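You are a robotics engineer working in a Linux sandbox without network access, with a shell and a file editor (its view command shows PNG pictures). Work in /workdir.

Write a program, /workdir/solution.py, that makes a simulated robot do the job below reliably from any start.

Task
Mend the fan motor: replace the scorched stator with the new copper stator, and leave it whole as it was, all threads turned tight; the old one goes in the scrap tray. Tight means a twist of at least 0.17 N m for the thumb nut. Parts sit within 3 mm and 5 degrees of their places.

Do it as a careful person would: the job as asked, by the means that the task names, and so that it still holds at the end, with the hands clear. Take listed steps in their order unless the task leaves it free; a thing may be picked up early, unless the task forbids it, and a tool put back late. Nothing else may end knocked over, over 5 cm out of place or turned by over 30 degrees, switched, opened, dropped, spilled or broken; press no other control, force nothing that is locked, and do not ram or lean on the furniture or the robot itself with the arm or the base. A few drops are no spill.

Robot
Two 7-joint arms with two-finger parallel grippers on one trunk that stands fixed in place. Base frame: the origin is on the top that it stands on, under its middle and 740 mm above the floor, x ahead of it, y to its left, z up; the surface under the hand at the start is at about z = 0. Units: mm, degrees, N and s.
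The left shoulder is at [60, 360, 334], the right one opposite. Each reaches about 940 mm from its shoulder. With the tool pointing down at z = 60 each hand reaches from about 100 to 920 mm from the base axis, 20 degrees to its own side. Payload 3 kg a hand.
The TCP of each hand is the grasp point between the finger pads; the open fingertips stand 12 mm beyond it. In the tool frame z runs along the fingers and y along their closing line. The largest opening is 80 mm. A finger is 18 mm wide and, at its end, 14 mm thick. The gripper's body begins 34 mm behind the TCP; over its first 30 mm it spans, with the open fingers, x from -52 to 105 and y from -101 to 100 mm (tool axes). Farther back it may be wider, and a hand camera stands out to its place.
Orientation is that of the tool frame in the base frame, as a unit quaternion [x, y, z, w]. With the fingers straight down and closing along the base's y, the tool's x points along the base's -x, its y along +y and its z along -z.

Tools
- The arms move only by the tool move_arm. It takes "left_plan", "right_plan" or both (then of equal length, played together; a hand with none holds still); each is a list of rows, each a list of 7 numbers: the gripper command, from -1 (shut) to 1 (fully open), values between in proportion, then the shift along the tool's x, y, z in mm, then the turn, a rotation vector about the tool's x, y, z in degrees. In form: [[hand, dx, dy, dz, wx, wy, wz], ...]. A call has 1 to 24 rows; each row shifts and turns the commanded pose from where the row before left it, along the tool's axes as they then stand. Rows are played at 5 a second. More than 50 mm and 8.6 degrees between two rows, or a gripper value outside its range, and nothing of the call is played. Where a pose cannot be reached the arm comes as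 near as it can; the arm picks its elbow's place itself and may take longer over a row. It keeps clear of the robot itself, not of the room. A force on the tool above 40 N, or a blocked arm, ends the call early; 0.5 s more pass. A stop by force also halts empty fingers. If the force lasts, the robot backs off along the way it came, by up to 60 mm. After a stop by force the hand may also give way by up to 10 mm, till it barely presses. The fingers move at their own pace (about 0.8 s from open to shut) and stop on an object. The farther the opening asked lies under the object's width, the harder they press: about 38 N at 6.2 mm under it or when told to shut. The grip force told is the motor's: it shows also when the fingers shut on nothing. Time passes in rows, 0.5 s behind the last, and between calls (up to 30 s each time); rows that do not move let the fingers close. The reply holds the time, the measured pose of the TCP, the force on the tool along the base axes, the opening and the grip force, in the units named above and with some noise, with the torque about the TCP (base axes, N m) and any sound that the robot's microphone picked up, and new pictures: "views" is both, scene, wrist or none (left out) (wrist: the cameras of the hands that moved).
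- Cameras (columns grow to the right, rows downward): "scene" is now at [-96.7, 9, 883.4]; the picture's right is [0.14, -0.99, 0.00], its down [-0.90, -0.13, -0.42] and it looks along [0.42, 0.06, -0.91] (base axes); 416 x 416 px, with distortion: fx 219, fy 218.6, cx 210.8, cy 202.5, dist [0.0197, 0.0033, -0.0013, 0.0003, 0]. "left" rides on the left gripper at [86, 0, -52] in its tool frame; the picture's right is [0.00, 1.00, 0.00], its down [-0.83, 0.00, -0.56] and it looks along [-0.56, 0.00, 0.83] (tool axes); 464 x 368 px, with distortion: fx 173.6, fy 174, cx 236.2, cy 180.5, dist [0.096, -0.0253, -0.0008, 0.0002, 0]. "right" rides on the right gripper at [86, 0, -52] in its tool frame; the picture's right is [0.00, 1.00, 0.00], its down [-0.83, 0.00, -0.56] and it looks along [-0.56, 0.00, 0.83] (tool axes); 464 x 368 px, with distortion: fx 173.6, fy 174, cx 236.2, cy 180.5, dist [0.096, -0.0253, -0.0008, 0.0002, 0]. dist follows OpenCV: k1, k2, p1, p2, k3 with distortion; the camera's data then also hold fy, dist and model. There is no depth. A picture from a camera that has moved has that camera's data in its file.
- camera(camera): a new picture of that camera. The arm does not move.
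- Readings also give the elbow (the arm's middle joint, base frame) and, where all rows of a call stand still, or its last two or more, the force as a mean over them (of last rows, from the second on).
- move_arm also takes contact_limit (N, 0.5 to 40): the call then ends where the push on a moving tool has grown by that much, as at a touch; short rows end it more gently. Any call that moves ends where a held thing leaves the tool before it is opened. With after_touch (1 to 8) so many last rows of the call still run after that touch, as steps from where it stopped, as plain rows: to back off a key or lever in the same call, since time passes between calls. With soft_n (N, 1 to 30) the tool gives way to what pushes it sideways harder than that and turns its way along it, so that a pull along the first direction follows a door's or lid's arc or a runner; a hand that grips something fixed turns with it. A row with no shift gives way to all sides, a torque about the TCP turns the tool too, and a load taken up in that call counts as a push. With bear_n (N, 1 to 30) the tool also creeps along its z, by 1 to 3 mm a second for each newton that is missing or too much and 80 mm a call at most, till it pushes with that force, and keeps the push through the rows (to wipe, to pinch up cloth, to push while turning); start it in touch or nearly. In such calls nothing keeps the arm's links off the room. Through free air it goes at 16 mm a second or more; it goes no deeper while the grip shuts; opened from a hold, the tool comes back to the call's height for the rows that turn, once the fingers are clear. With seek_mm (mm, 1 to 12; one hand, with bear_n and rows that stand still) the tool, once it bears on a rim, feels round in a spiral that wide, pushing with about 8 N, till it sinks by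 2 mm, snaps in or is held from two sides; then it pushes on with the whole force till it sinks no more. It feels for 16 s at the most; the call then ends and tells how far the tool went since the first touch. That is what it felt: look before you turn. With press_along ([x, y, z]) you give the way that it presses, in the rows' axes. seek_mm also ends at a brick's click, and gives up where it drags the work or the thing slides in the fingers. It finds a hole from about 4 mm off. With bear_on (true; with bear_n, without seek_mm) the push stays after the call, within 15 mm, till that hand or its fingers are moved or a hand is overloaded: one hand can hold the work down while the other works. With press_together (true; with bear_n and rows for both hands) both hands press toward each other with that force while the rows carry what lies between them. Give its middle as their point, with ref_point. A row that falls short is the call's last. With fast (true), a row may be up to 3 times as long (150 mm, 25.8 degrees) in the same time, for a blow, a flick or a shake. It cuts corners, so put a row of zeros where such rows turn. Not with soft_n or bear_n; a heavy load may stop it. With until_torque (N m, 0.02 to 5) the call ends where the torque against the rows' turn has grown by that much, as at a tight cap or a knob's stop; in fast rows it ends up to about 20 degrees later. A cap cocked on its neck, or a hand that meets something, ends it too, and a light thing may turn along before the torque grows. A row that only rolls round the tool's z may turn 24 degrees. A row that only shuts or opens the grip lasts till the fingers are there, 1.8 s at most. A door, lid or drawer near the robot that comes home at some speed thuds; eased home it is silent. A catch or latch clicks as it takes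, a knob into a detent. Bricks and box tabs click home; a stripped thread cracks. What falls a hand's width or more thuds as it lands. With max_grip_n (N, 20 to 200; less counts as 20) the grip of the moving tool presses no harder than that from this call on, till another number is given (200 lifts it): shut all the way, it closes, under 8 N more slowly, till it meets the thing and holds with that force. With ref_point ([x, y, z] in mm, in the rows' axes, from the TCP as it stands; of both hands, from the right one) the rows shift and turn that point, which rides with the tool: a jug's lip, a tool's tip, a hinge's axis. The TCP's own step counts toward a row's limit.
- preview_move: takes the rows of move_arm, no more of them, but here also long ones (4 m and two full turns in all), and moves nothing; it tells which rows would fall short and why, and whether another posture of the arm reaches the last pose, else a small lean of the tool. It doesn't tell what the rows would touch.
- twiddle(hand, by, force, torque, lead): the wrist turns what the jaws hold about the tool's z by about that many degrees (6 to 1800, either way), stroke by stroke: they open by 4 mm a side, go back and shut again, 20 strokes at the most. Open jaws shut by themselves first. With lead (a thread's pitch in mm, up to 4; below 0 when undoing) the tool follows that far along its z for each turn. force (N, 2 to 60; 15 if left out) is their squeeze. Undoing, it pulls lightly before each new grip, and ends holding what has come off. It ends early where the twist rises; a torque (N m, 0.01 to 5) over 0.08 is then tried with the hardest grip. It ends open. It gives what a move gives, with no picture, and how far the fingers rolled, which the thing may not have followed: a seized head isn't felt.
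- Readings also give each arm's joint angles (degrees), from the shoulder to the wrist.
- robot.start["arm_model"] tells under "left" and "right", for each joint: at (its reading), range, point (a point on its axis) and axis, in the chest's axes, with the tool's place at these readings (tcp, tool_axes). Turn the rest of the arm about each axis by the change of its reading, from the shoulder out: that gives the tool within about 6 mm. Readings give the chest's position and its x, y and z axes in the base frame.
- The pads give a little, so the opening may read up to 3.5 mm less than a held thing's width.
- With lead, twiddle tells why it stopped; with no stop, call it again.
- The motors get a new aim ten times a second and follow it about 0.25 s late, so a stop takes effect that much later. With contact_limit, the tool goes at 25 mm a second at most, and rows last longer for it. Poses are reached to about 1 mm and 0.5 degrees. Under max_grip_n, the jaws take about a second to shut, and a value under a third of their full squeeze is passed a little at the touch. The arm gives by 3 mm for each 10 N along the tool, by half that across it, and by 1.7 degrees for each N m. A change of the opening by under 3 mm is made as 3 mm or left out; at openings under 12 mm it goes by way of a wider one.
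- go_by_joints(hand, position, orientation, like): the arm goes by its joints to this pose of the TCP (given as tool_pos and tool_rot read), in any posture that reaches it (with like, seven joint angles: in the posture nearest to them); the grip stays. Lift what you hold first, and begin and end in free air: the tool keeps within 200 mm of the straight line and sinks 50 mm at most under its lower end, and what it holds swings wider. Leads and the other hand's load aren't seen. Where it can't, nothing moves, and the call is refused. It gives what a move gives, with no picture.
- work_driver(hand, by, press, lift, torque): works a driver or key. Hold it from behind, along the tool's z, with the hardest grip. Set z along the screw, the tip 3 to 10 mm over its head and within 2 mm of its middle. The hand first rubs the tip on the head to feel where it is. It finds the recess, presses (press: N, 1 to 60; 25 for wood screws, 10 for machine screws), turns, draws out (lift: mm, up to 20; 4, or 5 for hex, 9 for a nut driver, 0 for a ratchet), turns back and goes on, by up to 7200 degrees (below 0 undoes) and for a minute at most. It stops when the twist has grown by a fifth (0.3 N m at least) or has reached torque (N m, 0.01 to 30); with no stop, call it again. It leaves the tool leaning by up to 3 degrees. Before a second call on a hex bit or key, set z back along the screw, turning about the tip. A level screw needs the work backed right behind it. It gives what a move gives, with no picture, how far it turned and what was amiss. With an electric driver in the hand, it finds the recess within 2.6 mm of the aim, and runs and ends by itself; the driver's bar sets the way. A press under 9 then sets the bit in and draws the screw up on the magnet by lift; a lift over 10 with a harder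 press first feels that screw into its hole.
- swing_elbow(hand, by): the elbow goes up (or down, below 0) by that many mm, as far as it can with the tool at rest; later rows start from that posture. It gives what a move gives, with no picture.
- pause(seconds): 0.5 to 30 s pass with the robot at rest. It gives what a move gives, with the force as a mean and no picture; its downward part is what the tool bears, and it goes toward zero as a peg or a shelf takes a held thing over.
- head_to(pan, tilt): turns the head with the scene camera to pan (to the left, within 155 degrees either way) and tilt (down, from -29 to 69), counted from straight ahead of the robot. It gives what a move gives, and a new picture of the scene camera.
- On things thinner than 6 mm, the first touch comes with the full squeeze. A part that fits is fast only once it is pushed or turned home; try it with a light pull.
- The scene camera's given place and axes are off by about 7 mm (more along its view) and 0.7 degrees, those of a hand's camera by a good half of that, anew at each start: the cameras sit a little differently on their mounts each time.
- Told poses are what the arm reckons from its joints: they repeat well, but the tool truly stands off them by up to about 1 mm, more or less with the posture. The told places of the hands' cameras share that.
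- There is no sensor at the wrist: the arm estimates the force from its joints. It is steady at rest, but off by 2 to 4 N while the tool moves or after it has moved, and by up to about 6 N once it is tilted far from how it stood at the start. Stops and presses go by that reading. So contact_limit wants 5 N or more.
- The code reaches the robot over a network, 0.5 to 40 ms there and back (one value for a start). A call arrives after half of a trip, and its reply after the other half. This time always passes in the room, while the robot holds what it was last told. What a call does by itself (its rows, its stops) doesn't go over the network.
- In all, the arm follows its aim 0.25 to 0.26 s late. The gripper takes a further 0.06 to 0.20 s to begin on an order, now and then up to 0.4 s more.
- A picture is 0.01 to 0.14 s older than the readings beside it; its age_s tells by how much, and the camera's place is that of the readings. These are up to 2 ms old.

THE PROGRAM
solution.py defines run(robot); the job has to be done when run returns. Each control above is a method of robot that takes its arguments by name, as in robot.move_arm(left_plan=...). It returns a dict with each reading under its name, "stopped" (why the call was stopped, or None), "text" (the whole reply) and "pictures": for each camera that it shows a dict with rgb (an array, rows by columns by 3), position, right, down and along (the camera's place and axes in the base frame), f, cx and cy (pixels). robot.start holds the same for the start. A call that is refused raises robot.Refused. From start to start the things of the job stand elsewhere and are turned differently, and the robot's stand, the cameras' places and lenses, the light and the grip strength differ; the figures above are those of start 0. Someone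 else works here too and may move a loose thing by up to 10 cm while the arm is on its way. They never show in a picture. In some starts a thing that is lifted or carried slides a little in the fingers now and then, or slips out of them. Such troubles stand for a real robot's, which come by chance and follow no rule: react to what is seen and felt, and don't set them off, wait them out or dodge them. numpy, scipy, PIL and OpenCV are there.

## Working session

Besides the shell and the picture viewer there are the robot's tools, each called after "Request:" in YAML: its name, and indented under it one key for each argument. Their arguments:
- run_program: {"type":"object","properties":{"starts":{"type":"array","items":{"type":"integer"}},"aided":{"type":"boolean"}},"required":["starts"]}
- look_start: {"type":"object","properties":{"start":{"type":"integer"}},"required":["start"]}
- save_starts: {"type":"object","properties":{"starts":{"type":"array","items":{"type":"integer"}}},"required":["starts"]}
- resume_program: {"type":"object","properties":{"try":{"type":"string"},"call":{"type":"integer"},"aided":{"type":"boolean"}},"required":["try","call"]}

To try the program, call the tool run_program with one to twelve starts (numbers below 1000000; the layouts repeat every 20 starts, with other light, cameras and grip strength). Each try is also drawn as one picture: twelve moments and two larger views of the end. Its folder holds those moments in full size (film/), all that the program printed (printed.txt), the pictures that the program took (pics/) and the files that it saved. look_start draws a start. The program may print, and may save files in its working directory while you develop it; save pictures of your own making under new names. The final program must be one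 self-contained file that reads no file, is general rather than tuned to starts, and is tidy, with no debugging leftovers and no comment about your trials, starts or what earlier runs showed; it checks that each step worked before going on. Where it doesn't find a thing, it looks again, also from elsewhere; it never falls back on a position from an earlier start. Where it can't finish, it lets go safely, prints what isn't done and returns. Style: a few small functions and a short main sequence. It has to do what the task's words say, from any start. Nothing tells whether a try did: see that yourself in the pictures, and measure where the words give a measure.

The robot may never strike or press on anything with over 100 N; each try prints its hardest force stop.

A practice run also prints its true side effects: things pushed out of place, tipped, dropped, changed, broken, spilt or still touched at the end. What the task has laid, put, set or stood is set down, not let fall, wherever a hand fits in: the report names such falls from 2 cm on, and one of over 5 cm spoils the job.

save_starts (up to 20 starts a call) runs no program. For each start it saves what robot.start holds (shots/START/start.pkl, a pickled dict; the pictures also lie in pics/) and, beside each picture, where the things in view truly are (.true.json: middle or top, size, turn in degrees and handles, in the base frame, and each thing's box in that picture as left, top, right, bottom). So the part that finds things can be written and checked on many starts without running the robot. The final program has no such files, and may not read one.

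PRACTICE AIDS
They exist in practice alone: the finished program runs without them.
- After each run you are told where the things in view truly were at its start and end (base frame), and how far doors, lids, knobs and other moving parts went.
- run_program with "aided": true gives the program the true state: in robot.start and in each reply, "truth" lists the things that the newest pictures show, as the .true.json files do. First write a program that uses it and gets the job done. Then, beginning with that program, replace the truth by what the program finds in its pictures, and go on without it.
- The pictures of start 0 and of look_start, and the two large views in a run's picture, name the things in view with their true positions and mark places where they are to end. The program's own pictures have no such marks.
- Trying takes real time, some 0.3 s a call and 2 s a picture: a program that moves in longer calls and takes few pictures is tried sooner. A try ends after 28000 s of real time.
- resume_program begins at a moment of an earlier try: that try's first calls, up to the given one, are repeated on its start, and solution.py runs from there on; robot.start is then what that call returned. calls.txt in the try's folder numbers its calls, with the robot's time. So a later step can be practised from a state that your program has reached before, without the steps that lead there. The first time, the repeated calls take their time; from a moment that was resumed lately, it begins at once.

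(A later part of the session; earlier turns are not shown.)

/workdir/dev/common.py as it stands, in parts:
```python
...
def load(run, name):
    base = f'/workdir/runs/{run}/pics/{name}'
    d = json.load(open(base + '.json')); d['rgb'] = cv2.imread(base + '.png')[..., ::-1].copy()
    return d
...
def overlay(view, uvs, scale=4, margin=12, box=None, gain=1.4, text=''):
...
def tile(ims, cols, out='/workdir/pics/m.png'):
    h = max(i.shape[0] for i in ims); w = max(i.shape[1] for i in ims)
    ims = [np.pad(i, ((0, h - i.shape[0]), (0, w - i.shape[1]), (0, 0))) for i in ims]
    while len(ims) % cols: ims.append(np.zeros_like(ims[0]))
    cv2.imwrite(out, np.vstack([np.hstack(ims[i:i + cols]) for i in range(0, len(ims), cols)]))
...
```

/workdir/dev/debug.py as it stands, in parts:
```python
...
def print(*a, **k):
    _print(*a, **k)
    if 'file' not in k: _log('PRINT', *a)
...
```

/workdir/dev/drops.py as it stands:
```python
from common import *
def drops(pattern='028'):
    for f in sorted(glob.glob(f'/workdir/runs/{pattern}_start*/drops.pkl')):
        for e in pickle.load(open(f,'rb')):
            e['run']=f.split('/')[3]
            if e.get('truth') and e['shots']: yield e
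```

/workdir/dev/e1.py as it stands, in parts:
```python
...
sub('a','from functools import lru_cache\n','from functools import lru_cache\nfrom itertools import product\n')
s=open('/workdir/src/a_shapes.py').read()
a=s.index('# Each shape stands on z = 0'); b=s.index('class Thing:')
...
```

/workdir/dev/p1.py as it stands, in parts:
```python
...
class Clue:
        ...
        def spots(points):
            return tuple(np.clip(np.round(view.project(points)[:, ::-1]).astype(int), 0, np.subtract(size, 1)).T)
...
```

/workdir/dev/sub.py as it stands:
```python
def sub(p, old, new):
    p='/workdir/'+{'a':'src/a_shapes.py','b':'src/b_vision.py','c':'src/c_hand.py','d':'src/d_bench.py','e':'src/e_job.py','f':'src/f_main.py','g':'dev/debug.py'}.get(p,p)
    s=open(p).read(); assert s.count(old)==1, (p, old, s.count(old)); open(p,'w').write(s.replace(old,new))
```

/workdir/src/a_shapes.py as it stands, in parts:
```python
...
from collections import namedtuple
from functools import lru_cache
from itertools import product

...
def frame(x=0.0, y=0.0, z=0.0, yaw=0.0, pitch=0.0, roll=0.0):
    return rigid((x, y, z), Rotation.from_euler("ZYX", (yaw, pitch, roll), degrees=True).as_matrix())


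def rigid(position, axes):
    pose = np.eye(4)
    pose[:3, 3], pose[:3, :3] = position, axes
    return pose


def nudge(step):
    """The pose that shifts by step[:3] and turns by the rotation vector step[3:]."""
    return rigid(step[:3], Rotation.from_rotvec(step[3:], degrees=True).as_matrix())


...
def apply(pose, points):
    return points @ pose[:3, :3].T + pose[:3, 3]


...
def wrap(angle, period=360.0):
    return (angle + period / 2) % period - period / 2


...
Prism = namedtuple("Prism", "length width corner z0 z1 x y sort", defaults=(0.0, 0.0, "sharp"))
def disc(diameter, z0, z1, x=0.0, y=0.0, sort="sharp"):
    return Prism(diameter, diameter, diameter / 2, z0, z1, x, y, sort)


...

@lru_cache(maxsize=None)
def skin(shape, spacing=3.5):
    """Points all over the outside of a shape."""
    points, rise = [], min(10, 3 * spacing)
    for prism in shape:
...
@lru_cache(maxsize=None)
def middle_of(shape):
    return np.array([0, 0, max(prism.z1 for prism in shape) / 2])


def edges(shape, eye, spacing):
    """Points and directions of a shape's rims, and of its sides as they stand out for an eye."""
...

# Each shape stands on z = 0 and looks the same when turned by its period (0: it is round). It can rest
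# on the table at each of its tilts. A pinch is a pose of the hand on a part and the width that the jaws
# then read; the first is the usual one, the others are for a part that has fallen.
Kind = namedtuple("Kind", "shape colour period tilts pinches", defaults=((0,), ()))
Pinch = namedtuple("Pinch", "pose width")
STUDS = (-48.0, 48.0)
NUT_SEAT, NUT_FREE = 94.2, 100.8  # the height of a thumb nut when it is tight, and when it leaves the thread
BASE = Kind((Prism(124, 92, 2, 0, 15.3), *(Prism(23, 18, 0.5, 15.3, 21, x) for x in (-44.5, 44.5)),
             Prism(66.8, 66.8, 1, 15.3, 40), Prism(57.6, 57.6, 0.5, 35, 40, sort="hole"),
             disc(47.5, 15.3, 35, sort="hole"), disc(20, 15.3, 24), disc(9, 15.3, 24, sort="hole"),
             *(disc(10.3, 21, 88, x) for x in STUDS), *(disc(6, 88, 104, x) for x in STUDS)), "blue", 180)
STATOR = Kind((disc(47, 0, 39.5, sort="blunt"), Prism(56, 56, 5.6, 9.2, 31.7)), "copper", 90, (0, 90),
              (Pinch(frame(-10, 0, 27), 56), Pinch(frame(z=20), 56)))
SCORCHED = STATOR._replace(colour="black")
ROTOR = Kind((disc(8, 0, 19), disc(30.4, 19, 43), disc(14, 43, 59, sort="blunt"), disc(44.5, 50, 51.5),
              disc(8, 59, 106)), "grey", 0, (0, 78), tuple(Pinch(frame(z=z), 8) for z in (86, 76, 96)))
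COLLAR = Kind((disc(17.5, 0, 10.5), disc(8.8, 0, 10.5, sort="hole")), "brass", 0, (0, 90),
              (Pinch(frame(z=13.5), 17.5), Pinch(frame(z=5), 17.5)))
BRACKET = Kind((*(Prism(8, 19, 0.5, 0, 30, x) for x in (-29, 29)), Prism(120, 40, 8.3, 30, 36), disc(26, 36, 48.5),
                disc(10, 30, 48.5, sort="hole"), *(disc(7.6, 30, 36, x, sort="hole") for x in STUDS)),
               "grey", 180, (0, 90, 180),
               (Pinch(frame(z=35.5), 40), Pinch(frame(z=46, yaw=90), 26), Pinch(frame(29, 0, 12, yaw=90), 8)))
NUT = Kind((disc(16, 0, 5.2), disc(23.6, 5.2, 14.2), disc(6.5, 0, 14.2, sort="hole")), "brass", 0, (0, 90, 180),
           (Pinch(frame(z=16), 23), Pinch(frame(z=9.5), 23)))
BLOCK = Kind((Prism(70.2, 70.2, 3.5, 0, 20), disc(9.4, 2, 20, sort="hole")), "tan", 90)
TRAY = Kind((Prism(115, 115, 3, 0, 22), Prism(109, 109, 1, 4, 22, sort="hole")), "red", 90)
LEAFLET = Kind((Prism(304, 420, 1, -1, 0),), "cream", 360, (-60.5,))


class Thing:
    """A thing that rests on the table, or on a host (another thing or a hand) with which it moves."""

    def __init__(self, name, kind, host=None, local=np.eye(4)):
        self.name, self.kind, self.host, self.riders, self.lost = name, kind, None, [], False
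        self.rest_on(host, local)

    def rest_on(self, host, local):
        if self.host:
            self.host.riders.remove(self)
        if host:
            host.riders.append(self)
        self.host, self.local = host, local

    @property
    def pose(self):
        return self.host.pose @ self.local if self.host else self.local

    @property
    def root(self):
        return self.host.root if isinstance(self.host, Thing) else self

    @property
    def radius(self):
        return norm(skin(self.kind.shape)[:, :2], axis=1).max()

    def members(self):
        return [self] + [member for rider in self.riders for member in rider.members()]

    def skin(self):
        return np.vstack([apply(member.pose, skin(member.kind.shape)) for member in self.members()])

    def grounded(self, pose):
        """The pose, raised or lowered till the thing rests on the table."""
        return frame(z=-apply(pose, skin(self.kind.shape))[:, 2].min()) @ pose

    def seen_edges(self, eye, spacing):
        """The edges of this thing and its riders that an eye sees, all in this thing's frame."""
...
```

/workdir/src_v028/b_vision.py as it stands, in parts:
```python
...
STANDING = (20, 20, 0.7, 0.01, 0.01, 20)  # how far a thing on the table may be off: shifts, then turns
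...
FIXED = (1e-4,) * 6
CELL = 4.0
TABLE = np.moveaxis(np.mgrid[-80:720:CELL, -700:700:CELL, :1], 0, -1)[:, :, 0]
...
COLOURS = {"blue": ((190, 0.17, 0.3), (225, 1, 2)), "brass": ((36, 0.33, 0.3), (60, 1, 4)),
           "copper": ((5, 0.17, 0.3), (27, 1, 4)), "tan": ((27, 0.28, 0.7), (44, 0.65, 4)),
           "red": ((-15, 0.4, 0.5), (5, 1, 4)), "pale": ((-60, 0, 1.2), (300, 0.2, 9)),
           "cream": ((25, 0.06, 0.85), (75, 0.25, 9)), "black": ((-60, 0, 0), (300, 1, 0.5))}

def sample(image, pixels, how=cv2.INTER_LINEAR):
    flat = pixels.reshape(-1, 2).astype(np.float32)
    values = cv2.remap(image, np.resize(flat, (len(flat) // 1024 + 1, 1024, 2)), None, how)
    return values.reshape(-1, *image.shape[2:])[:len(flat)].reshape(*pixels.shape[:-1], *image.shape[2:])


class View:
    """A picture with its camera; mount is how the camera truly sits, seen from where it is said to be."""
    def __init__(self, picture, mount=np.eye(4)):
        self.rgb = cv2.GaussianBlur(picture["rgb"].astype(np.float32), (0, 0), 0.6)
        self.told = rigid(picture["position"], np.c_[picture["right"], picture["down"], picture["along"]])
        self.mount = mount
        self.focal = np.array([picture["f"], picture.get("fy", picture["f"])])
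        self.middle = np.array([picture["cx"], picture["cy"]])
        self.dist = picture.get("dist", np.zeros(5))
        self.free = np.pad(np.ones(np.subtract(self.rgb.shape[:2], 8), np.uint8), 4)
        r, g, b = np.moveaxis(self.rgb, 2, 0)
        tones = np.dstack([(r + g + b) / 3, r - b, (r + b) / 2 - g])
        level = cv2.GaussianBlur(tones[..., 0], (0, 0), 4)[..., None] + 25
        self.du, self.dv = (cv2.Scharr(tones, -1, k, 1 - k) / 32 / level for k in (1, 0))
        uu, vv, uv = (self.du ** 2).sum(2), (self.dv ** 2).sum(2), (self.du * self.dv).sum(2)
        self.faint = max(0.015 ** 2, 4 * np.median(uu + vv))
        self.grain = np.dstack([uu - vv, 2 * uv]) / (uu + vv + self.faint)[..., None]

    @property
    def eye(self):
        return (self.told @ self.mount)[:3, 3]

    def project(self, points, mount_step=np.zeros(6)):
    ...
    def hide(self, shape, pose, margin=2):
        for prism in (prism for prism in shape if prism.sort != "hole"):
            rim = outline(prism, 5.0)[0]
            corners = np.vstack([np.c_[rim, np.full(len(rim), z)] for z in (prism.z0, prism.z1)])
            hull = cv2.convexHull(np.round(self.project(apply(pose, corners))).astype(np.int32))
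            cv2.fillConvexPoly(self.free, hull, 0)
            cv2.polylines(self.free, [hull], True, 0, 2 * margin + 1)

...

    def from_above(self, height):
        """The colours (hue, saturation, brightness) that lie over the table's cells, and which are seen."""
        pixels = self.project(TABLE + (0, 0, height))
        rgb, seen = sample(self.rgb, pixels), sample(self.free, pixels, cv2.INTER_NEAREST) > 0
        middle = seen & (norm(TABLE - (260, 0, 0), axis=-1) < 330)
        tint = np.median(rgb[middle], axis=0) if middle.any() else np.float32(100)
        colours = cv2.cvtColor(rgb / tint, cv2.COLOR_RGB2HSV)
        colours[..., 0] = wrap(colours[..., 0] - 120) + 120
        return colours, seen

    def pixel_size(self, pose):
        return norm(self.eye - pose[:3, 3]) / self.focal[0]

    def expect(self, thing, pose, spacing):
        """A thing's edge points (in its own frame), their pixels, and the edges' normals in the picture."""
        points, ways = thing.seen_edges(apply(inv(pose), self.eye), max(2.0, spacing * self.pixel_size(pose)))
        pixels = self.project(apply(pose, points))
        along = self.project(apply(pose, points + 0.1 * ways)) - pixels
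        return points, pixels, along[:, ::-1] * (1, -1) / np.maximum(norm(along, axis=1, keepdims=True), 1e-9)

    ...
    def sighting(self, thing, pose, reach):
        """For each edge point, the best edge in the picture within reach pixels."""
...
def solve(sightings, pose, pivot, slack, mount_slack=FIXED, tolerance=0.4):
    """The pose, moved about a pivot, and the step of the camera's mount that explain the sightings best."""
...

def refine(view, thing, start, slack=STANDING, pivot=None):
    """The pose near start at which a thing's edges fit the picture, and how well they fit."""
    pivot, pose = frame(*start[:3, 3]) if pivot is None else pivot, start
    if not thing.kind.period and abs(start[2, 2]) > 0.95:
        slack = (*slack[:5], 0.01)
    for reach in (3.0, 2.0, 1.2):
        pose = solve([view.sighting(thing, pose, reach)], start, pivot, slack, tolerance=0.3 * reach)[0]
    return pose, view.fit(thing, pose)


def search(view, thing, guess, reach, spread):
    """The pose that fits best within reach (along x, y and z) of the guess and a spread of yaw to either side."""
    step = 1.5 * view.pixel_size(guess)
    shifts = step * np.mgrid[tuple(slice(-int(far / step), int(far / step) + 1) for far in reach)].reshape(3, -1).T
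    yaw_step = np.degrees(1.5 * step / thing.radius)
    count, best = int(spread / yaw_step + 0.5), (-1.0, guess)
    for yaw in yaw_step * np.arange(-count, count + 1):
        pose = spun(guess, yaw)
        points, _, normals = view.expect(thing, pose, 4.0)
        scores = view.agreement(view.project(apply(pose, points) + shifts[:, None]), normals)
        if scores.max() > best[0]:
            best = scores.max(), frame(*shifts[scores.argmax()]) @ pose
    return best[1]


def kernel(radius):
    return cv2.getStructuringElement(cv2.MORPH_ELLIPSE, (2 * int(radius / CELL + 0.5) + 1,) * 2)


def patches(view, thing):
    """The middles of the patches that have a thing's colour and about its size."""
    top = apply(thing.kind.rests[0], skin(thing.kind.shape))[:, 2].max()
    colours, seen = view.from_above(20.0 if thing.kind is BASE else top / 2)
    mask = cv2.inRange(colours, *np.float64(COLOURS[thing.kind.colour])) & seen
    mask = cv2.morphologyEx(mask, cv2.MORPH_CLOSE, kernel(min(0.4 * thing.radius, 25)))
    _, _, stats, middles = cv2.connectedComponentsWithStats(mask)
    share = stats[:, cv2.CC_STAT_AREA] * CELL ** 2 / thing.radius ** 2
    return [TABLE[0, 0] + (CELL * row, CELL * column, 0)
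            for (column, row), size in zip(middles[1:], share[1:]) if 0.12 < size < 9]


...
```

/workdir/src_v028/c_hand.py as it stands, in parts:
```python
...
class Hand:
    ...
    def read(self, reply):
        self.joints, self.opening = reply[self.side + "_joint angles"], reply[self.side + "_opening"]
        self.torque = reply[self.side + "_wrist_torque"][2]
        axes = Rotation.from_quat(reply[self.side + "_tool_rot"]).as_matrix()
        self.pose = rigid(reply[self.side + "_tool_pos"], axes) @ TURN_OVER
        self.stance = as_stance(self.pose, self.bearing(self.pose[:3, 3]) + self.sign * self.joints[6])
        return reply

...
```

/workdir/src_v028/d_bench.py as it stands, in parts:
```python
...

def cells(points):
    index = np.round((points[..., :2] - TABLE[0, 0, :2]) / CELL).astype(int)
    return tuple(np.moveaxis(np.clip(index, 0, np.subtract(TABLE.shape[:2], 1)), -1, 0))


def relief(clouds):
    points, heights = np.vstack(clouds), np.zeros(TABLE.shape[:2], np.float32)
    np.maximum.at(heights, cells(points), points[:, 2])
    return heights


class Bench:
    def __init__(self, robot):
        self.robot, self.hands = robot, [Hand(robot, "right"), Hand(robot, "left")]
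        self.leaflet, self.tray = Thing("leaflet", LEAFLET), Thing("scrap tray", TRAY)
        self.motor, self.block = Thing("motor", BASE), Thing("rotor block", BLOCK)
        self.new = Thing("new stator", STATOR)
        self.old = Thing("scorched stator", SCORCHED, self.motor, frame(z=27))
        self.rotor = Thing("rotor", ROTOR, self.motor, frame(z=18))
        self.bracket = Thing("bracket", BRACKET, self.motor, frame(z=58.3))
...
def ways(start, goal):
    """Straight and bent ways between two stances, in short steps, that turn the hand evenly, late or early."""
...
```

```bash
cd /workdir && cat > dev/e2.py <<'E'
from sub import sub
# ---- shapes
sub('a','''def nudge(step):
    """The pose that shifts by step[:3] and turns by the rotation vector step[3:]."""
    return rigid(step[:3], Rotation.from_rotvec(step[3:], degrees=True).as_matrix())
''','''def nudge(step):
    """The pose that shifts by step[:3] and turns by the rotation vector step[3:]."""
    return rigid(step[..., :3], Rotation.from_rotvec(step[..., 3:], degrees=True).as_matrix())
''')
sub('a','''    pose = np.eye(4)
    pose[:3, 3], pose[:3, :3] = position, axes
''','''    pose = np.tile(np.eye(4), (*np.shape(axes)[:-2], 1, 1))
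    pose[..., :3, 3], pose[..., :3, :3] = position, axes
''')
sub('a','''    return points @ pose[:3, :3].T + pose[:3, 3]
''','''    """The points as a pose places them; for a stack of poses, a stack of such points."""
    return points @ pose[..., :3, :3].swapaxes(-1, -2) + (pose[:, None, :3, 3] if pose.ndim > 2 else pose[:3, 3])


def tilt_of(pose):
    return np.degrees(np.arccos(np.clip(pose[..., 2, 2], -1, 1)))
''')
sub('a','''@lru_cache(maxsize=None)
def middle_of(shape):
    return np.array([0, 0, max(prism.z1 for prism in shape) / 2])
''','''def middle_of(shape):
    return np.array([0, 0, max(prism.z1 for prism in shape) / 2])
''')
sub('a','''# Each shape stands on z = 0 and looks the same when turned by its period (0: it is round). It can rest
# on the table at each of its tilts. A pinch is a pose of the hand on a part and the width that the jaws
# then read; the first is the usual one, the others are for a part that has fallen.
Kind = namedtuple("Kind", "shape colour period tilts pinches", defaults=((0,), ()))
''','''# Each shape stands on z = 0 and looks the same when turned by its period (0: it is round). A pinch is a
# pose of the hand on it and the width that the jaws then read; the first is the usual one. Rolled about its
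# x it can rest at each of its tilts, and it settles there if it is let go within its sway of them.
Kind = namedtuple("Kind", "shape colour period pinches tilts sway", defaults=((), (0,), 0))
''')
s=open('/workdir/src/a_shapes.py').read()
a=s.index('BASE = Kind('); b=s.index('class Thing:')
s=s[:a]+'''BASE = Kind((Prism(124, 92, 2, 0, 15.3), *(Prism(23, 18, 0.5, 15.3, 21, x) for x in (-44.5, 44.5)),
             Prism(66.8, 66.8, 1, 15.3, 40), Prism(57.6, 57.6, 0.5, 35, 40, sort="hole"),
             disc(47.5, 15.3, 35, sort="hole"), disc(20, 15.3, 24), disc(9, 15.3, 24, sort="hole"),
             *(disc(10.3, 21, 88, x) for x in STUDS), *(disc(6, 88, 104, x) for x in STUDS)), "blue", 180)
STATOR = Kind((disc(47, 0, 39.5, sort="blunt"), Prism(56, 56, 5.6, 9.2, 31.7)), "copper", 90,
              (Pinch(frame(-10, 0, 27), 56), Pinch(frame(z=20), 56)), (0, 90), 15)
SCORCHED = STATOR._replace(colour="black")
ROTOR = Kind((disc(8, 0, 19), disc(30.4, 19, 43), disc(14, 43, 59, sort="blunt"), disc(44.5, 50, 51.5),
              disc(8, 59, 106)), "grey", 0, tuple(Pinch(frame(z=z), 8) for z in (86, 74, 98)), (0, 78))
COLLAR = Kind((disc(17.5, 0, 10.5), disc(8.8, 0, 10.5, sort="hole")), "brass", 0,
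              (Pinch(frame(z=13.5), 17.5), Pinch(frame(z=5), 17.5)), (0, 90), 20)
BRACKET = Kind((*(Prism(8, 19, 0.5, 0, 30, x) for x in (-29, 29)), Prism(120, 40, 8.3, 30, 36), disc(26, 36, 48.5),
                disc(10, 30, 48.5, sort="hole"), *(disc(7.6, 30, 36, x, sort="hole") for x in STUDS)), "grey", 180,
               (Pinch(frame(z=35.5), 40), Pinch(frame(z=46, yaw=90), 26),
                *(Pinch(frame(x, 0, 12, yaw=90), 8) for x in (-29, 29))), (0, 90, 180), 5)
NUT = Kind((disc(16, 0, 5.2), disc(23.6, 5.2, 14.2), disc(6.5, 0, 14.2, sort="hole")), "brass", 0,
           (Pinch(frame(z=16), 23), Pinch(frame(z=9.5), 23)), (0, 54, 90, 180), 15)
BLOCK = Kind((Prism(70.2, 70.2, 3.5, 0, 20), disc(9.4, 2, 20, sort="hole")), "tan", 90, (Pinch(frame(z=18), 70),))
TRAY = Kind((Prism(115, 115, 3, 0, 22), Prism(109, 109, 1, 4, 22, sort="hole")), "red", 90, (Pinch(frame(0, 56, 20), 3),))
LEAFLET = Kind((Prism(420, 304, 1, -1, 0),), "cream", 360, tilts=(60.5,))


'''+s[b:]
open('/workdir/src/a_shapes.py','w').write(s)
sub('a','''    def members(self):''','''    @property
    def middle(self):
        return apply(self.pose, middle_of(self.kind.shape))

    def members(self):''')
sub('a','''    def skin(self):
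        return np.vstack([apply(member.pose, skin(member.kind.shape)) for member in self.members()])
''','''    def skin(self, spacing=3.5):
        return np.vstack([apply(member.pose, skin(member.kind.shape, spacing)) for member in self.members()])
''')
sub('a','from functools import lru_cache\n','from functools import cached_property, lru_cache\n')

# ---- vision
sub('b','"pale": ((-60, 0, 1.2), (300, 0.2, 9)),','"grey": ((-60, 0, 0), (300, 0.25, 9)),')
sub('b','''        r, g, b = np.moveaxis(self.rgb, 2, 0)
''','''        self.depth = np.full(self.free.shape, 1e5, np.float32)
        r, g, b = np.moveaxis(self.rgb, 2, 0)
''')
sub('b','''        self.faint = max(0.015 ** 2, 4 * np.median(uu + vv))
        self.grain = np.dstack([uu - vv, 2 * uv]) / (uu + vv + self.faint)[..., None]
''','''        faint = max(0.015 ** 2, 4 * np.median(uu + vv))
        self.grain = np.dstack([uu - vv, 2 * uv]) / (uu + vv + faint)[..., None]
''')
s=open('/workdir/src/b_vision.py').read()
a=s.index('    def from_above('); b=s.index('    def pixel_size(')
s=s[:a]+'''    def spots(self, points):
        return tuple(np.clip(np.round(self.project(points)[:, ::-1]).astype(int), 0, np.subtract(self.free.shape, 1)).T)

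    def in_sight(self, points):
        return norm(points - self.eye, axis=-1) < self.depth[self.spots(points)] + 6

    def account_for(self, things):
        """Notes what the known things hide, and masks their edges."""
        points = np.vstack([thing.skin(1.2) for thing in things])
        np.minimum.at(self.depth, self.spots(points), norm(points - self.eye, axis=1))
        self.depth = cv2.erode(self.depth, np.ones((3, 3))) * self.free
        for thing in things:
            self.free[self.spots(apply(thing.pose, self.expect(thing, thing.pose, 1.0)[0]))] = 0
        self.free = cv2.erode(self.free, np.ones((3, 3)))

    @cached_property
    def colours(self):
        """Hue, saturation and brightness of each pixel, with the table taken as a grey of brightness 1."""
        table = self.spots(TABLE[norm(TABLE - (260, 0, 0), axis=-1) < 330])
        bare = self.rgb[table][self.free[table] > 0]
        colours = cv2.cvtColor(self.rgb / (np.median(bare, axis=0) if len(bare) else np.float32(100)), cv2.COLOR_RGB2HSV)
        colours[..., 0] = wrap(colours[..., 0] - 120) + 120
        return colours

    def coloured(self, name):
        return cv2.inRange(self.colours, *np.float64(COLOURS[name])) // 255

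    def from_above(self, mask, height):
        """Which of the table's cells show a mask of the picture, at a height over the table."""
        return sample(np.uint8(mask & self.free), self.project(TABLE + (0, 0, height)), cv2.INTER_NEAREST)

'''+s[b:]
a=s.index('def refine('); b=s.index('def search(')
s=s[:a]+'''def refine(views, thing, start, slack=STANDING, pivot=None):
    """The pose near start at which a thing's edges fit the pictures, and how well they fit."""
    pivot, pose = frame(*start[:3, 3]) if pivot is None else pivot, start
    if not thing.kind.period and abs(start[2, 2]) > 0.95:
        slack = (*slack[:5], 0.01)
    for reach in (3.0, 2.0, 1.2):
        pose = solve([view.sighting(thing, pose, reach) for view in views], start, pivot, slack, FIXED, 0.3 * reach)[0]
    return pose, np.mean([view.fit(thing, pose) for view in views])


'''+s[b:]
a=s.index('def patches(')
s=s[:a]+'''def patches(view, thing, top):
    """The middles of the patches that have a thing's colour and about its size."""
    mask = view.from_above(view.coloured(thing.kind.colour), 20.0 if thing.kind is BASE else top / 2)
    mask = cv2.morphologyEx(mask, cv2.MORPH_CLOSE, kernel(min(0.4 * thing.radius, 25)))
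    _, _, stats, middles = cv2.connectedComponentsWithStats(mask)
    share = stats[:, cv2.CC_STAT_AREA] * CELL ** 2 / thing.radius ** 2
    return [TABLE[0, 0] + (CELL * row, CELL * column, 0)
            for (column, row), size in zip(middles[1:], share[1:]) if 0.12 < size < 9]


def detect(view, thing, near):
    """The poses in which a picture may show a thing standing on the table, and their fits; the likeliest first."""
    rest, vivid = thing.grounded(frame(yaw=-90, roll=thing.kind.tilts[0])), view.from_above(view.colours[..., 1] > 0.3, 10)
    reach, spread, found = 8 + min(0.6 * thing.radius, 70), 40 if thing.kind is LEAFLET else thing.kind.period / 2, []
    middles = patches(view, thing, apply(rest, skin(thing.kind.shape))[:, 2].max())
    for middle in sorted(middles, key=lambda middle: norm(middle[:2] - near))[:6]:
        pose, fit = refine([view], thing, search(view, thing, frame(*middle) @ rest, (reach, reach, 0), spread))
        around = np.abs(norm(TABLE[..., :2] - pose[:2, 3], axis=-1) - thing.radius - 25) < 12
        crowded = vivid[around].mean() if around.any() else 1.0
        found.append((fit - crowded - norm(pose[:2, 3] - near) / 1500, pose, fit))
    return [(pose, fit) for _, pose, fit in sorted(found, key=lambda entry: -entry[0])]


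# ------------------------------------------------------------------ seeing a part that lies anyhow

CHANCE = np.random.default_rng(0)
FLAT, ANYHOW = np.array([1, 1, 0.05, 0, 0, 1]), np.ones(6)  # the shifts and turns that a pose is free to make


@lru_cache(maxsize=None)
def aspects(shape):
    """Directions all round a shape, and for each the points and ways of 64 of the edges that are seen from there."""
    z = np.linspace(-0.993, 0.993, 150)
    sides = np.c_[np.sqrt(1 - z * z) * np.cos(2.4 * np.arange(150)), np.sqrt(1 - z * z) * np.sin(2.4 * np.arange(150)), z]
    seen = [np.hstack(Thing("", Kind(shape, None, 0)).seen_edges(middle_of(shape) + 200 * side, 2.0)) for side in sides]
    lines = np.array([lines[CHANCE.permutation(np.linspace(0, len(lines) - 1, 64).astype(int))] for lines in seen])
    return sides, lines[..., :3], lines[..., 3:]


def traces(view, kind, blur):
    """A picture's unexplained edges, blurred and weighed by their nearness to a part's colour, and its depth."""
    reach = 29 if kind is STATOR else 5
    weights = view.free * (0.3 + 0.7 * cv2.dilate(view.coloured(kind.colour), np.ones((reach, reach))))
    return np.dstack([cv2.GaussianBlur(view.grain * np.float32(weights[..., None]), (0, 0), blur), view.depth])


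def likeness(views, fields, shape, poses, count):
    """For each of many poses, how well so many of a shape's edges agree with the traces in the pictures."""
    (sides, points, ways), total, seen = aspects(shape), 0, 0
    for view, field in zip(views, fields):
        eyes = np.einsum("nij,ni->nj", poses[:, :3, :3], view.eye - poses[:, :3, 3]) - middle_of(shape)
        side = (eyes @ sides.T).argmax(1)
        placed = apply(poses, points[side, :count])
        pixels = view.project(placed)
        du, dv = np.moveaxis(view.project(apply(poses, points[side, :count] + ways[side, :count])) - pixels, -1, 0)
        cos, sin, depth = np.moveaxis(sample(field, pixels, cv2.INTER_NEAREST), -1, 0)
        in_sight = norm(placed - view.eye, axis=-1) < depth + 6
        total += (in_sight * (cos * (dv * dv - du * du) - sin * 2 * du * dv) / (du * du + dv * dv + 1e-9)).sum(1)
        seen += in_sight.sum(1)
    return total / np.maximum(seen, 0.7 * count * len(views))


def tumbles(kind, heights, near, spread, anyhow, count=8000):
    """Poses in which a part may have come down on the heights: at one of its tilts, or anyhow."""
    lowest = np.cos(np.radians(min(180, kind.tilts[-1] + 25)))
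    tilts = np.degrees(np.arccos(CHANCE.uniform(lowest, 1, count))) if anyhow else CHANCE.choice(kind.tilts, count)
    angles = np.c_[CHANCE.uniform(0, 360, count), tilts, anyhow * CHANCE.uniform(0, 360, count)]
    poses = rigid(np.c_[CHANCE.normal(near, spread, (count, 2)), np.zeros(count)],
                  Rotation.from_euler("ZXZ", angles, degrees=True).as_matrix()) @ frame(*-middle_of(kind.shape))
    points = apply(poses, CHANCE.choice(skin(kind.shape), 120))
    poses[:, 2, 3] += (heights[cells(points)] - points[..., 2]).max(1)
    return poses


def climb(views, kind, batches, freedom):
    """Takes the likeliest poses of each batch and improves them by small chance steps; returns the best."""
    fields = [traces(view, kind, 2.5) for view in views]
    poses = np.vstack([batch[np.argsort(-likeness(views, fields, kind.shape, batch, 20))[:100]] for batch in batches])
    lever = np.r_[1, 1, 1, [85 / norm(skin(kind.shape) - middle_of(kind.shape), axis=1).max()] * 3]
    for blur, stride in zip(np.geomspace(2.8, 0.6, 10), np.geomspace(4, 0.5, 10)):
        brood = 8 if len(poses) > 500 else 24
        steps = CHANCE.normal(0, stride, (len(poses) * brood, 6)) * CHANCE.random((len(poses) * brood, 1))
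        steps[::brood] = 0
        poses = np.repeat(poses, brood, axis=0)
        pivots = rigid(apply(poses, middle_of(kind.shape)[None])[:, 0], np.tile(np.eye(3), (len(poses), 1, 1)))
        poses = pivots @ nudge(steps * freedom * lever) @ inv(pivots) @ poses
        fields = [traces(view, kind, blur) for view in views]
        scores = likeness(views, fields, kind.shape, poses, 32 if brood == 8 else 64).reshape(-1, brood)
        best = np.argsort(-scores.max(1))[:int(0.6 * len(scores)) + 1]
        poses = poses[best * brood + scores.argmax(1)[best]]
    return poses[0]


def locate(views, part, heights, near, spread, seats):
    """A fallen part's likeliest pose, and how well it fits. The table and the seats are believed more readily."""
    flat = climb(views, part.kind, (tumbles(part.kind, 0 * heights, near, spread, False) for _ in range(20)), FLAT)
    anyhow = climb(views, part.kind, (tumbles(part.kind, heights, near, 0.7 * spread, True) for _ in range(30)), ANYHOW)
    options = [(anyhow, (3, 3, 3, 6, 6, 6), 0.0), (part.grounded(flat), STANDING, 0.04),
               *((seat, (1, 1, 1.5, 1, 1, 1), 0.08) for seat in seats)]
    poses = np.array([refine(views, part, pose, slack)[0] for pose, slack, _ in options])
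    fits = likeness(views, [traces(view, part.kind, 0.6) for view in views], part.kind.shape, poses, 64)
    best = np.argmax(fits + [bonus for _, _, bonus in options])
    return poses[best], fits[best]
'''
s=s.replace('''def sample(image''','''def cells(points):
    index = np.round((points[..., :2] - TABLE[0, 0, :2]) / CELL).astype(int)
    return tuple(np.moveaxis(np.clip(index, 0, np.subtract(TABLE.shape[:2], 1)), -1, 0))


def relief(clouds):
    """How high clouds of points reach over each of the table's cells."""
    points, heights = np.vstack(clouds), np.zeros(TABLE.shape[:2], np.float32)
    np.maximum.at(heights, cells(points), points[:, 2])
    return heights


def sample(image''',1)
open('/workdir/src/b_vision.py','w').write(s)
sub('b','''        pixels = self.project(apply(pose, points))
        along =''','''        points, ways = (lines[self.in_sight(apply(pose, points))] for lines in (points, ways))
        pixels = self.project(apply(pose, points))
        along =''')
s=open('/workdir/src/d_bench.py').read()
a=s.index('def cells('); b=s.index('class Bench')
open('/workdir/src/d_bench.py','w').write(s[:a]+s[b:])
E
cd dev && python3 e2.py && cat > p2.py <<'E'
from drops import *
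KINDS = {'leaflet': LEAFLET, 'scrap tray': TRAY, 'motor': BASE, 'rotor block': BLOCK, 'new stator': STATOR, 'scorched stator': SCORCHED, 'rotor': ROTOR, 'bracket': BRACKET, 'thumb nut': NUT}
def scene(e):
    things = {i: Thing(n, KINDS[n], None, p @ frame(yaw=-90) if n == 'leaflet' else p) for i, (n, p, h) in e['things'].items()}
    for i, (n, p, h) in e['things'].items():
        if h:
            host = [t for t in things.values() if t.name == h][0]
            things[i].rest_on(host, inv(host.pose) @ p)
    part = things.pop(e['index'])
    if part.kind is not ROTOR: Thing('collar', COLLAR, things[6], frame(z=59))
    m = things[2].pose
    seats = {ROTOR.shape: [m @ frame(z=18), things[3].pose @ frame(z=2)], STATOR.shape: [m @ frame(z=27)], BRACKET.shape: [m @ frame(z=58.5)], NUT.shape: [m @ frame(x, 0, 102) for x in STUDS]}[part.kind.shape]
    return part, [t for t in things.values() if not t.host], seats
def views_of(e, known, tags):
    out = []
    for t, pic, hp, op in e['shots']:
        if t in tags:
            v = View(pic, e['mount']); v.free[318:] = 0
            v.hide(tuple(p for s in (-1, 1) for p in (Prism(18, 15, 1, -12, 6, 0, s * (round(op / 2) + 7.5)), Prism(22, 28, 1, 6, 34, 0, s * (round(op / 2) + 19)))), hp, 1)
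            v.colours; v.account_for(known)
            out.append(v)
    return out
if __name__ == '__main__':
    _lk = likeness
    def likeness(views, fields, shape, poses, count):
        r = _lk(views, fields, shape, poses, count)
        if len(poses) < 6: global last; last = r
        return r
    for n, e in enumerate(drops()):
        if n % 2 != int(sys.argv[1]): continue
        t0 = time.time()
        part, known, seats = scene(e)
        views = views_of(e, known, ('last', 'near'))
        heights = cv2.erode(relief([t.skin() for t in known]), np.ones((2, 2)))
        t = e['truth']
        pose, fit = locate(views, part, heights, np.array(t['centre'][:2]) + (10, -10), 30, seats)
        c = apply(pose, middle_of(part.kind.shape))
        print(n, e['run'][9:], part.name, len(views), 'err', (c - t['centre']).round(1), 'tilt', round(tilt_of(pose)), t['tilt'], 'fits', last.round(2), '%.0fs' % (time.time() - t0), end=' ')
        other = Thing('x', COLLAR if part.kind is ROTOR else ROTOR if part.kind is BRACKET else BRACKET if part.kind is NUT else NUT)
        part.local = pose; views = views_of(e, known + [part], ('last', 'near'))
        pose, fit = locate(views, other, heights, np.array(t['centre'][:2]), 70, [])
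        print('| other', last.round(2), apply(inv(part.pose), pose[:3, 3]).round() if other.kind is COLLAR else '', flush=True)
E
export OMP_NUM_THREADS=1 OPENBLAS_NUM_THREADS=1; (python3 p2.py 0 > /tmp/a0 2>&1 & python3 p2.py 1 > /tmp/a1 2>&1; wait); sort -n /tmp/a0 /tmp/a1
```

```text
                                                                                                                                      ^^^^
                                                                                                                                      ^^^^
    print(n, e['run'][9:], part.name, len(views), 'err', (c - t['centre']).round(1), 'tilt', round(tilt_of(pose)), t['tilt'], 'fits', last.round(2), '%.0fs' % (time.time() - t0), end=' ')
    print(n, e['run'][9:], part.name, len(views), 'err', (c - t['centre']).round(1), 'tilt', round(tilt_of(pose)), t['tilt'], 'fits', last.round(2), '%.0fs' % (time.time() - t0), end=' ')
  File "/workdir/dev/p2.py", line 38, in <module>
  File "/workdir/dev/p2.py", line 38, in <module>
NameError: name 'last' is not defined. Did you mean: 'list'?
NameError: name 'last' is not defined. Did you mean: 'list'?
Traceback (most recent call last):
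Traceback (most recent call last):
```

```bash
cd /workdir/dev && sed -i 's/^    for n, e in enumerate(drops()):/    import common; common.likeness = likeness\n&/' p2.py; export OMP_NUM_THREADS=1 OPENBLAS_NUM_THREADS=1; (python3 p2.py 0 > /tmp/a0 2>&1 & python3 p2.py 1 > /tmp/a1 2>&1; wait); sort -n /tmp/a0 /tmp/a1 | tr -s ' '
```

```text
0 0 thumb nut 3 err [ 0.9 0.4 -1.3] tilt 0 0 fits [ 0.81 0.85 -0. 0.02] 10s | other [0.38 0.23] 
1 0 thumb nut 6 err [ 0.9 1.1 -0.6] tilt 0 0 fits [ 0.7 0.72 -0. -0.01] 20s | other [0.26 0.22] 
2 0 bracket 6 err [ 1.6 -0.2 -0.6] tilt 90 90 fits [0.49 0.51 0.01] 20s | other [0.37 0.18] 
3 0 rotor 1 err [-0.1 0.5 2.5] tilt 0 0 fits [ 0.35 0.2 0.67 -0.02] 6s | other [0.66 0.54] [ 1. -1. 54.]
4 10 rotor 3 err [1.5 0.2 0.6] tilt 0 0 fits [0.54 0.56 0.17 0.05] 10s | other [0.4 0.08] [-147. -104. 18.]
5 10 scorched stator 6 err [ 1.6 0.4 -1.1] tilt 27 153 fits [0.67 0.44 0.03] 19s | other [0.34 0.03] 
6 11 bracket 6 err [ 1.1 -0. -1.1] tilt 180 180 fits [0.56 0.56 0.01] 16s | other [0.28 0.23] 
7 11 rotor 4 err [-0.1 1.3 -1.3] tilt 78 78 fits [ 0.45 0.43 0.15 -0.02] 11s | other [0.66 0.27] [-141. 11. -5.]
8 11 scorched stator 6 err [-0. 0.2 -1.3] tilt 0 180 fits [0.7 0.74 0.02] 15s | other [0.25 0.05] 
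9 12 thumb nut 3 err [-0.5 2. -1.2] tilt 7 0 fits [0.79 0.58 0.01 0.03] 9s | other [0.24 0.2 ] 
10 12 thumb nut 3 err [ 0.3 1.1 -1.2] tilt 0 0 fits [ 0.87 0.9 -0.01 0. ] 9s | other [0.29 0.25] 
11 12 bracket 3 err [ 0.2 1.5 -0. ] tilt 0 0 fits [ 0.83 0.83 -0.02] 10s | other [0.26 0.23] 
12 12 rotor 6 err [ 0.7 1.3 -1.1] tilt 76 78 fits [0.33 0.27 0.19 0. ] 18s | other [0.55 0. ] [26. 81. 66.]
13 12 scorched stator 6 err [ 0.2 1.6 -0.9] tilt 0 180 fits [0.7 0.71 0.01] 17s | other [0.17 0.21] 
14 16 bracket 6 err [-1. -1.5 -0.1] tilt 176 177 fits [ 0.56 0.5 -0. ] 21s | other [0.17 0.14] 
15 16 rotor 3 err [-0.1 -0.8 2.3] tilt 0 0 fits [ 0.44 0.17 0.1 -0.01] 11s | other [0.17 0.19] [ 56. -212. -51.]
16 18 rotor 4 err [ 1.7 -0.5 -0.5] tilt 78 78 fits [ 0.42 0.43 0.13 -0.02] 14s | other [0.66 0.78] [ 4. -42. 140.]
17 18 scorched stator 3 err [ 0.9 -0.8 -1.4] tilt 33 33 fits [ 0.49 0.18 -0. ] 12s | other [0.36 0.45] 
18 5 bracket 3 err [-0.8 -0.8 -0.1] tilt 0 0 fits [ 0.83 0.83 -0. ] 11s | other [0.28 0.28] 
19 6 bracket 6 err [ 1. 0. -0.4] tilt 90 90 fits [0.55 0.53 0.01] 19s | other [0.23 0.15] 
20 6 rotor 6 err [1.8 1. 0.5] tilt 85 90 fits [ 0.46 0.36 0.28 -0. ] 16s | other [0.8 0.81] [-12. 29. 135.]
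21 6 scorched stator 6 err [ 1. 0.5 -1.4] tilt 0 174 fits [0.68 0.64 0.01] 20s | other [0.61 0.66] 
22 8 bracket 3 err [0.4 1. 0.8] tilt 0 0 fits [0.58 0.14 0.57] 10s | other [0.28 0.21] 
```

```bash
cd /workdir/dev && cat > p3.py <<'E'
from p2 import *
import os
ims=[]
cache = pickle.load(open('/tmp/rot.pkl','rb')) if os.path.exists('/tmp/rot.pkl') else {}
for n, e in enumerate(drops()):
    if n not in (7,12,16,20,15): continue
    part, known, seats = scene(e)
    views = views_of(e, known, ('last', 'near'))
    heights = cv2.erode(relief([t.skin() for t in known]), np.ones((2, 2)))
    if n not in cache: cache[n] = locate(views, part, heights, np.array(e['truth']['centre'][:2]), 20, seats)[0]
    pose = refine(views, part, cache[n], (3,3,3,6,6,6))[0]
    print(n, likeness(views, [traces(v, part.kind, 0.6) for v in views], part.kind.shape, pose[None], 64).round(2), [round(float(v.fit(part,pose)),2) for v in views], (apply(pose, middle_of(part.kind.shape))-e['truth']['centre']).round(1), tilt_of(pose).round(1))
    for v in views[-3:]:
        uv = v.expect(part, pose, 2.0)[1]; c = v.project(apply(pose, middle_of(part.kind.shape))[None])[0].astype(int)
        x0,y0=int(np.clip(c[0]-55,0,464-110)),int(np.clip(c[1]-55,0,368-110))
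        if n!=15: v.free[:]=1; ims.append(overlay(v,[uv],scale=3,box=(x0,y0,x0+110,y0+110),gain=1.3,text=str(n)))
pickle.dump(cache, open('/tmp/rot.pkl','wb'))
tile(ims,4)
E
python3 p3.py
```

```text
7 [0.49] [0.46, 0.58, 0.53, 0.48] [-0.2  1.3 -3. ] 78.1
12 [0.35] [0.29, 0.37, 0.38, 0.28, 0.31, 0.45] [ 0.7  1.5 -0.8] 76.2
15 [0.44] [0.55, 0.47, 0.55] [-0.1 -0.8  2.4] 0.2
16 [0.42] [0.42, 0.36, 0.44, 0.58] [ 1.6 -0.4 -0.8] 77.0
20 [0.48] [0.38, 0.57, 0.51, 0.49, 0.43, 0.56] [1.8 0.9 0.8] 85.5
```

View /workdir/pics/m.png

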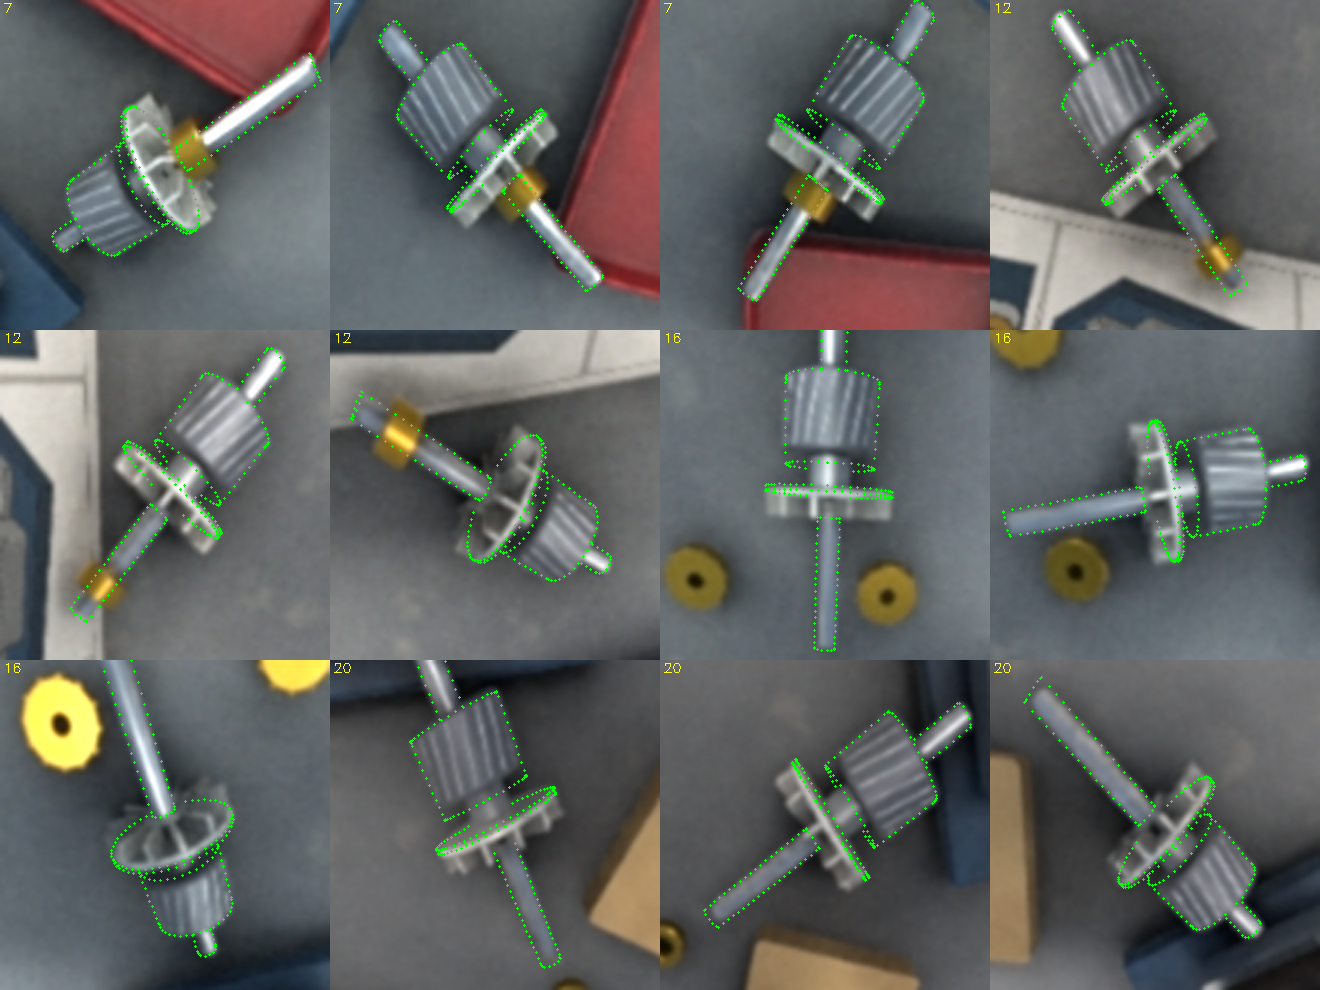

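```bash
cd /workdir/dev && cat > p4.py <<'E'
from p2 import *
cache = pickle.load(open('/tmp/rot.pkl','rb'))
cases=[]
for n, e in enumerate(drops()):
    if n in (7,12,16,20):
        part, known, seats = scene(e); cases.append((views_of(e, known, ('last', 'near')), cache[n]))
def kind(p):
    d,c0,c1,cd,sd,f0,f1,fd,top=p
    return ROTOR._replace(shape=(disc(d,0,c0),disc(cd,c0,c1),disc(sd,c1,59),disc(fd,f0,f1),disc(d,59,top)))
def score(p, re=False):
    t=Thing('r',kind(p)); out=[]
    for k,(views,pose) in enumerate(cases):
        if re: pose=refine(views,t,pose,(3,3,3,6,6,6))[0]; cases[k]=(views,pose)
        out.append(np.mean([v.fit(t,pose) for v in views]))
    return np.mean(out)
p=np.array([8,19,41,30.4,12,49.5,51.5,44.5,106.])
for it in range(3):
    best=score(p,True)
    for i in range(8):
        for d in (-1.5,-0.7,0.7,1.5):
            q=p.copy(); q[i]+=d
            if q[6]-q[5]<1: continue
            s=score(q)
            if s>best+0.002: best,p=s,q
    print(p.round(1),round(best,3))
print([(apply(c[1],np.array([0,0,53.])).round(1),tilt_of(c[1]).round(1)) for c in cases])
E
python3 p4.py
```

```text
[  6.5  19.   39.5  30.4  12.7  50.2  51.5  42.3 106. ] 0.512
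[  6.5  19.   39.5  30.4  14.2  50.2  51.5  40.8 106. ] 0.531
[  6.5  19.   39.5  30.4  14.2  50.2  51.5  40.8 106. ] 0.521
[(array([214.9, 168.3,  20.1]), np.float64(77.7)), (array([489.8,  81.1,  20.1]), np.float64(77.7)), (array([325.3, 196.6,  20.9]), np.float64(76.9)), (array([380.4, 187.5,  22.8]), np.float64(90.0))]
```

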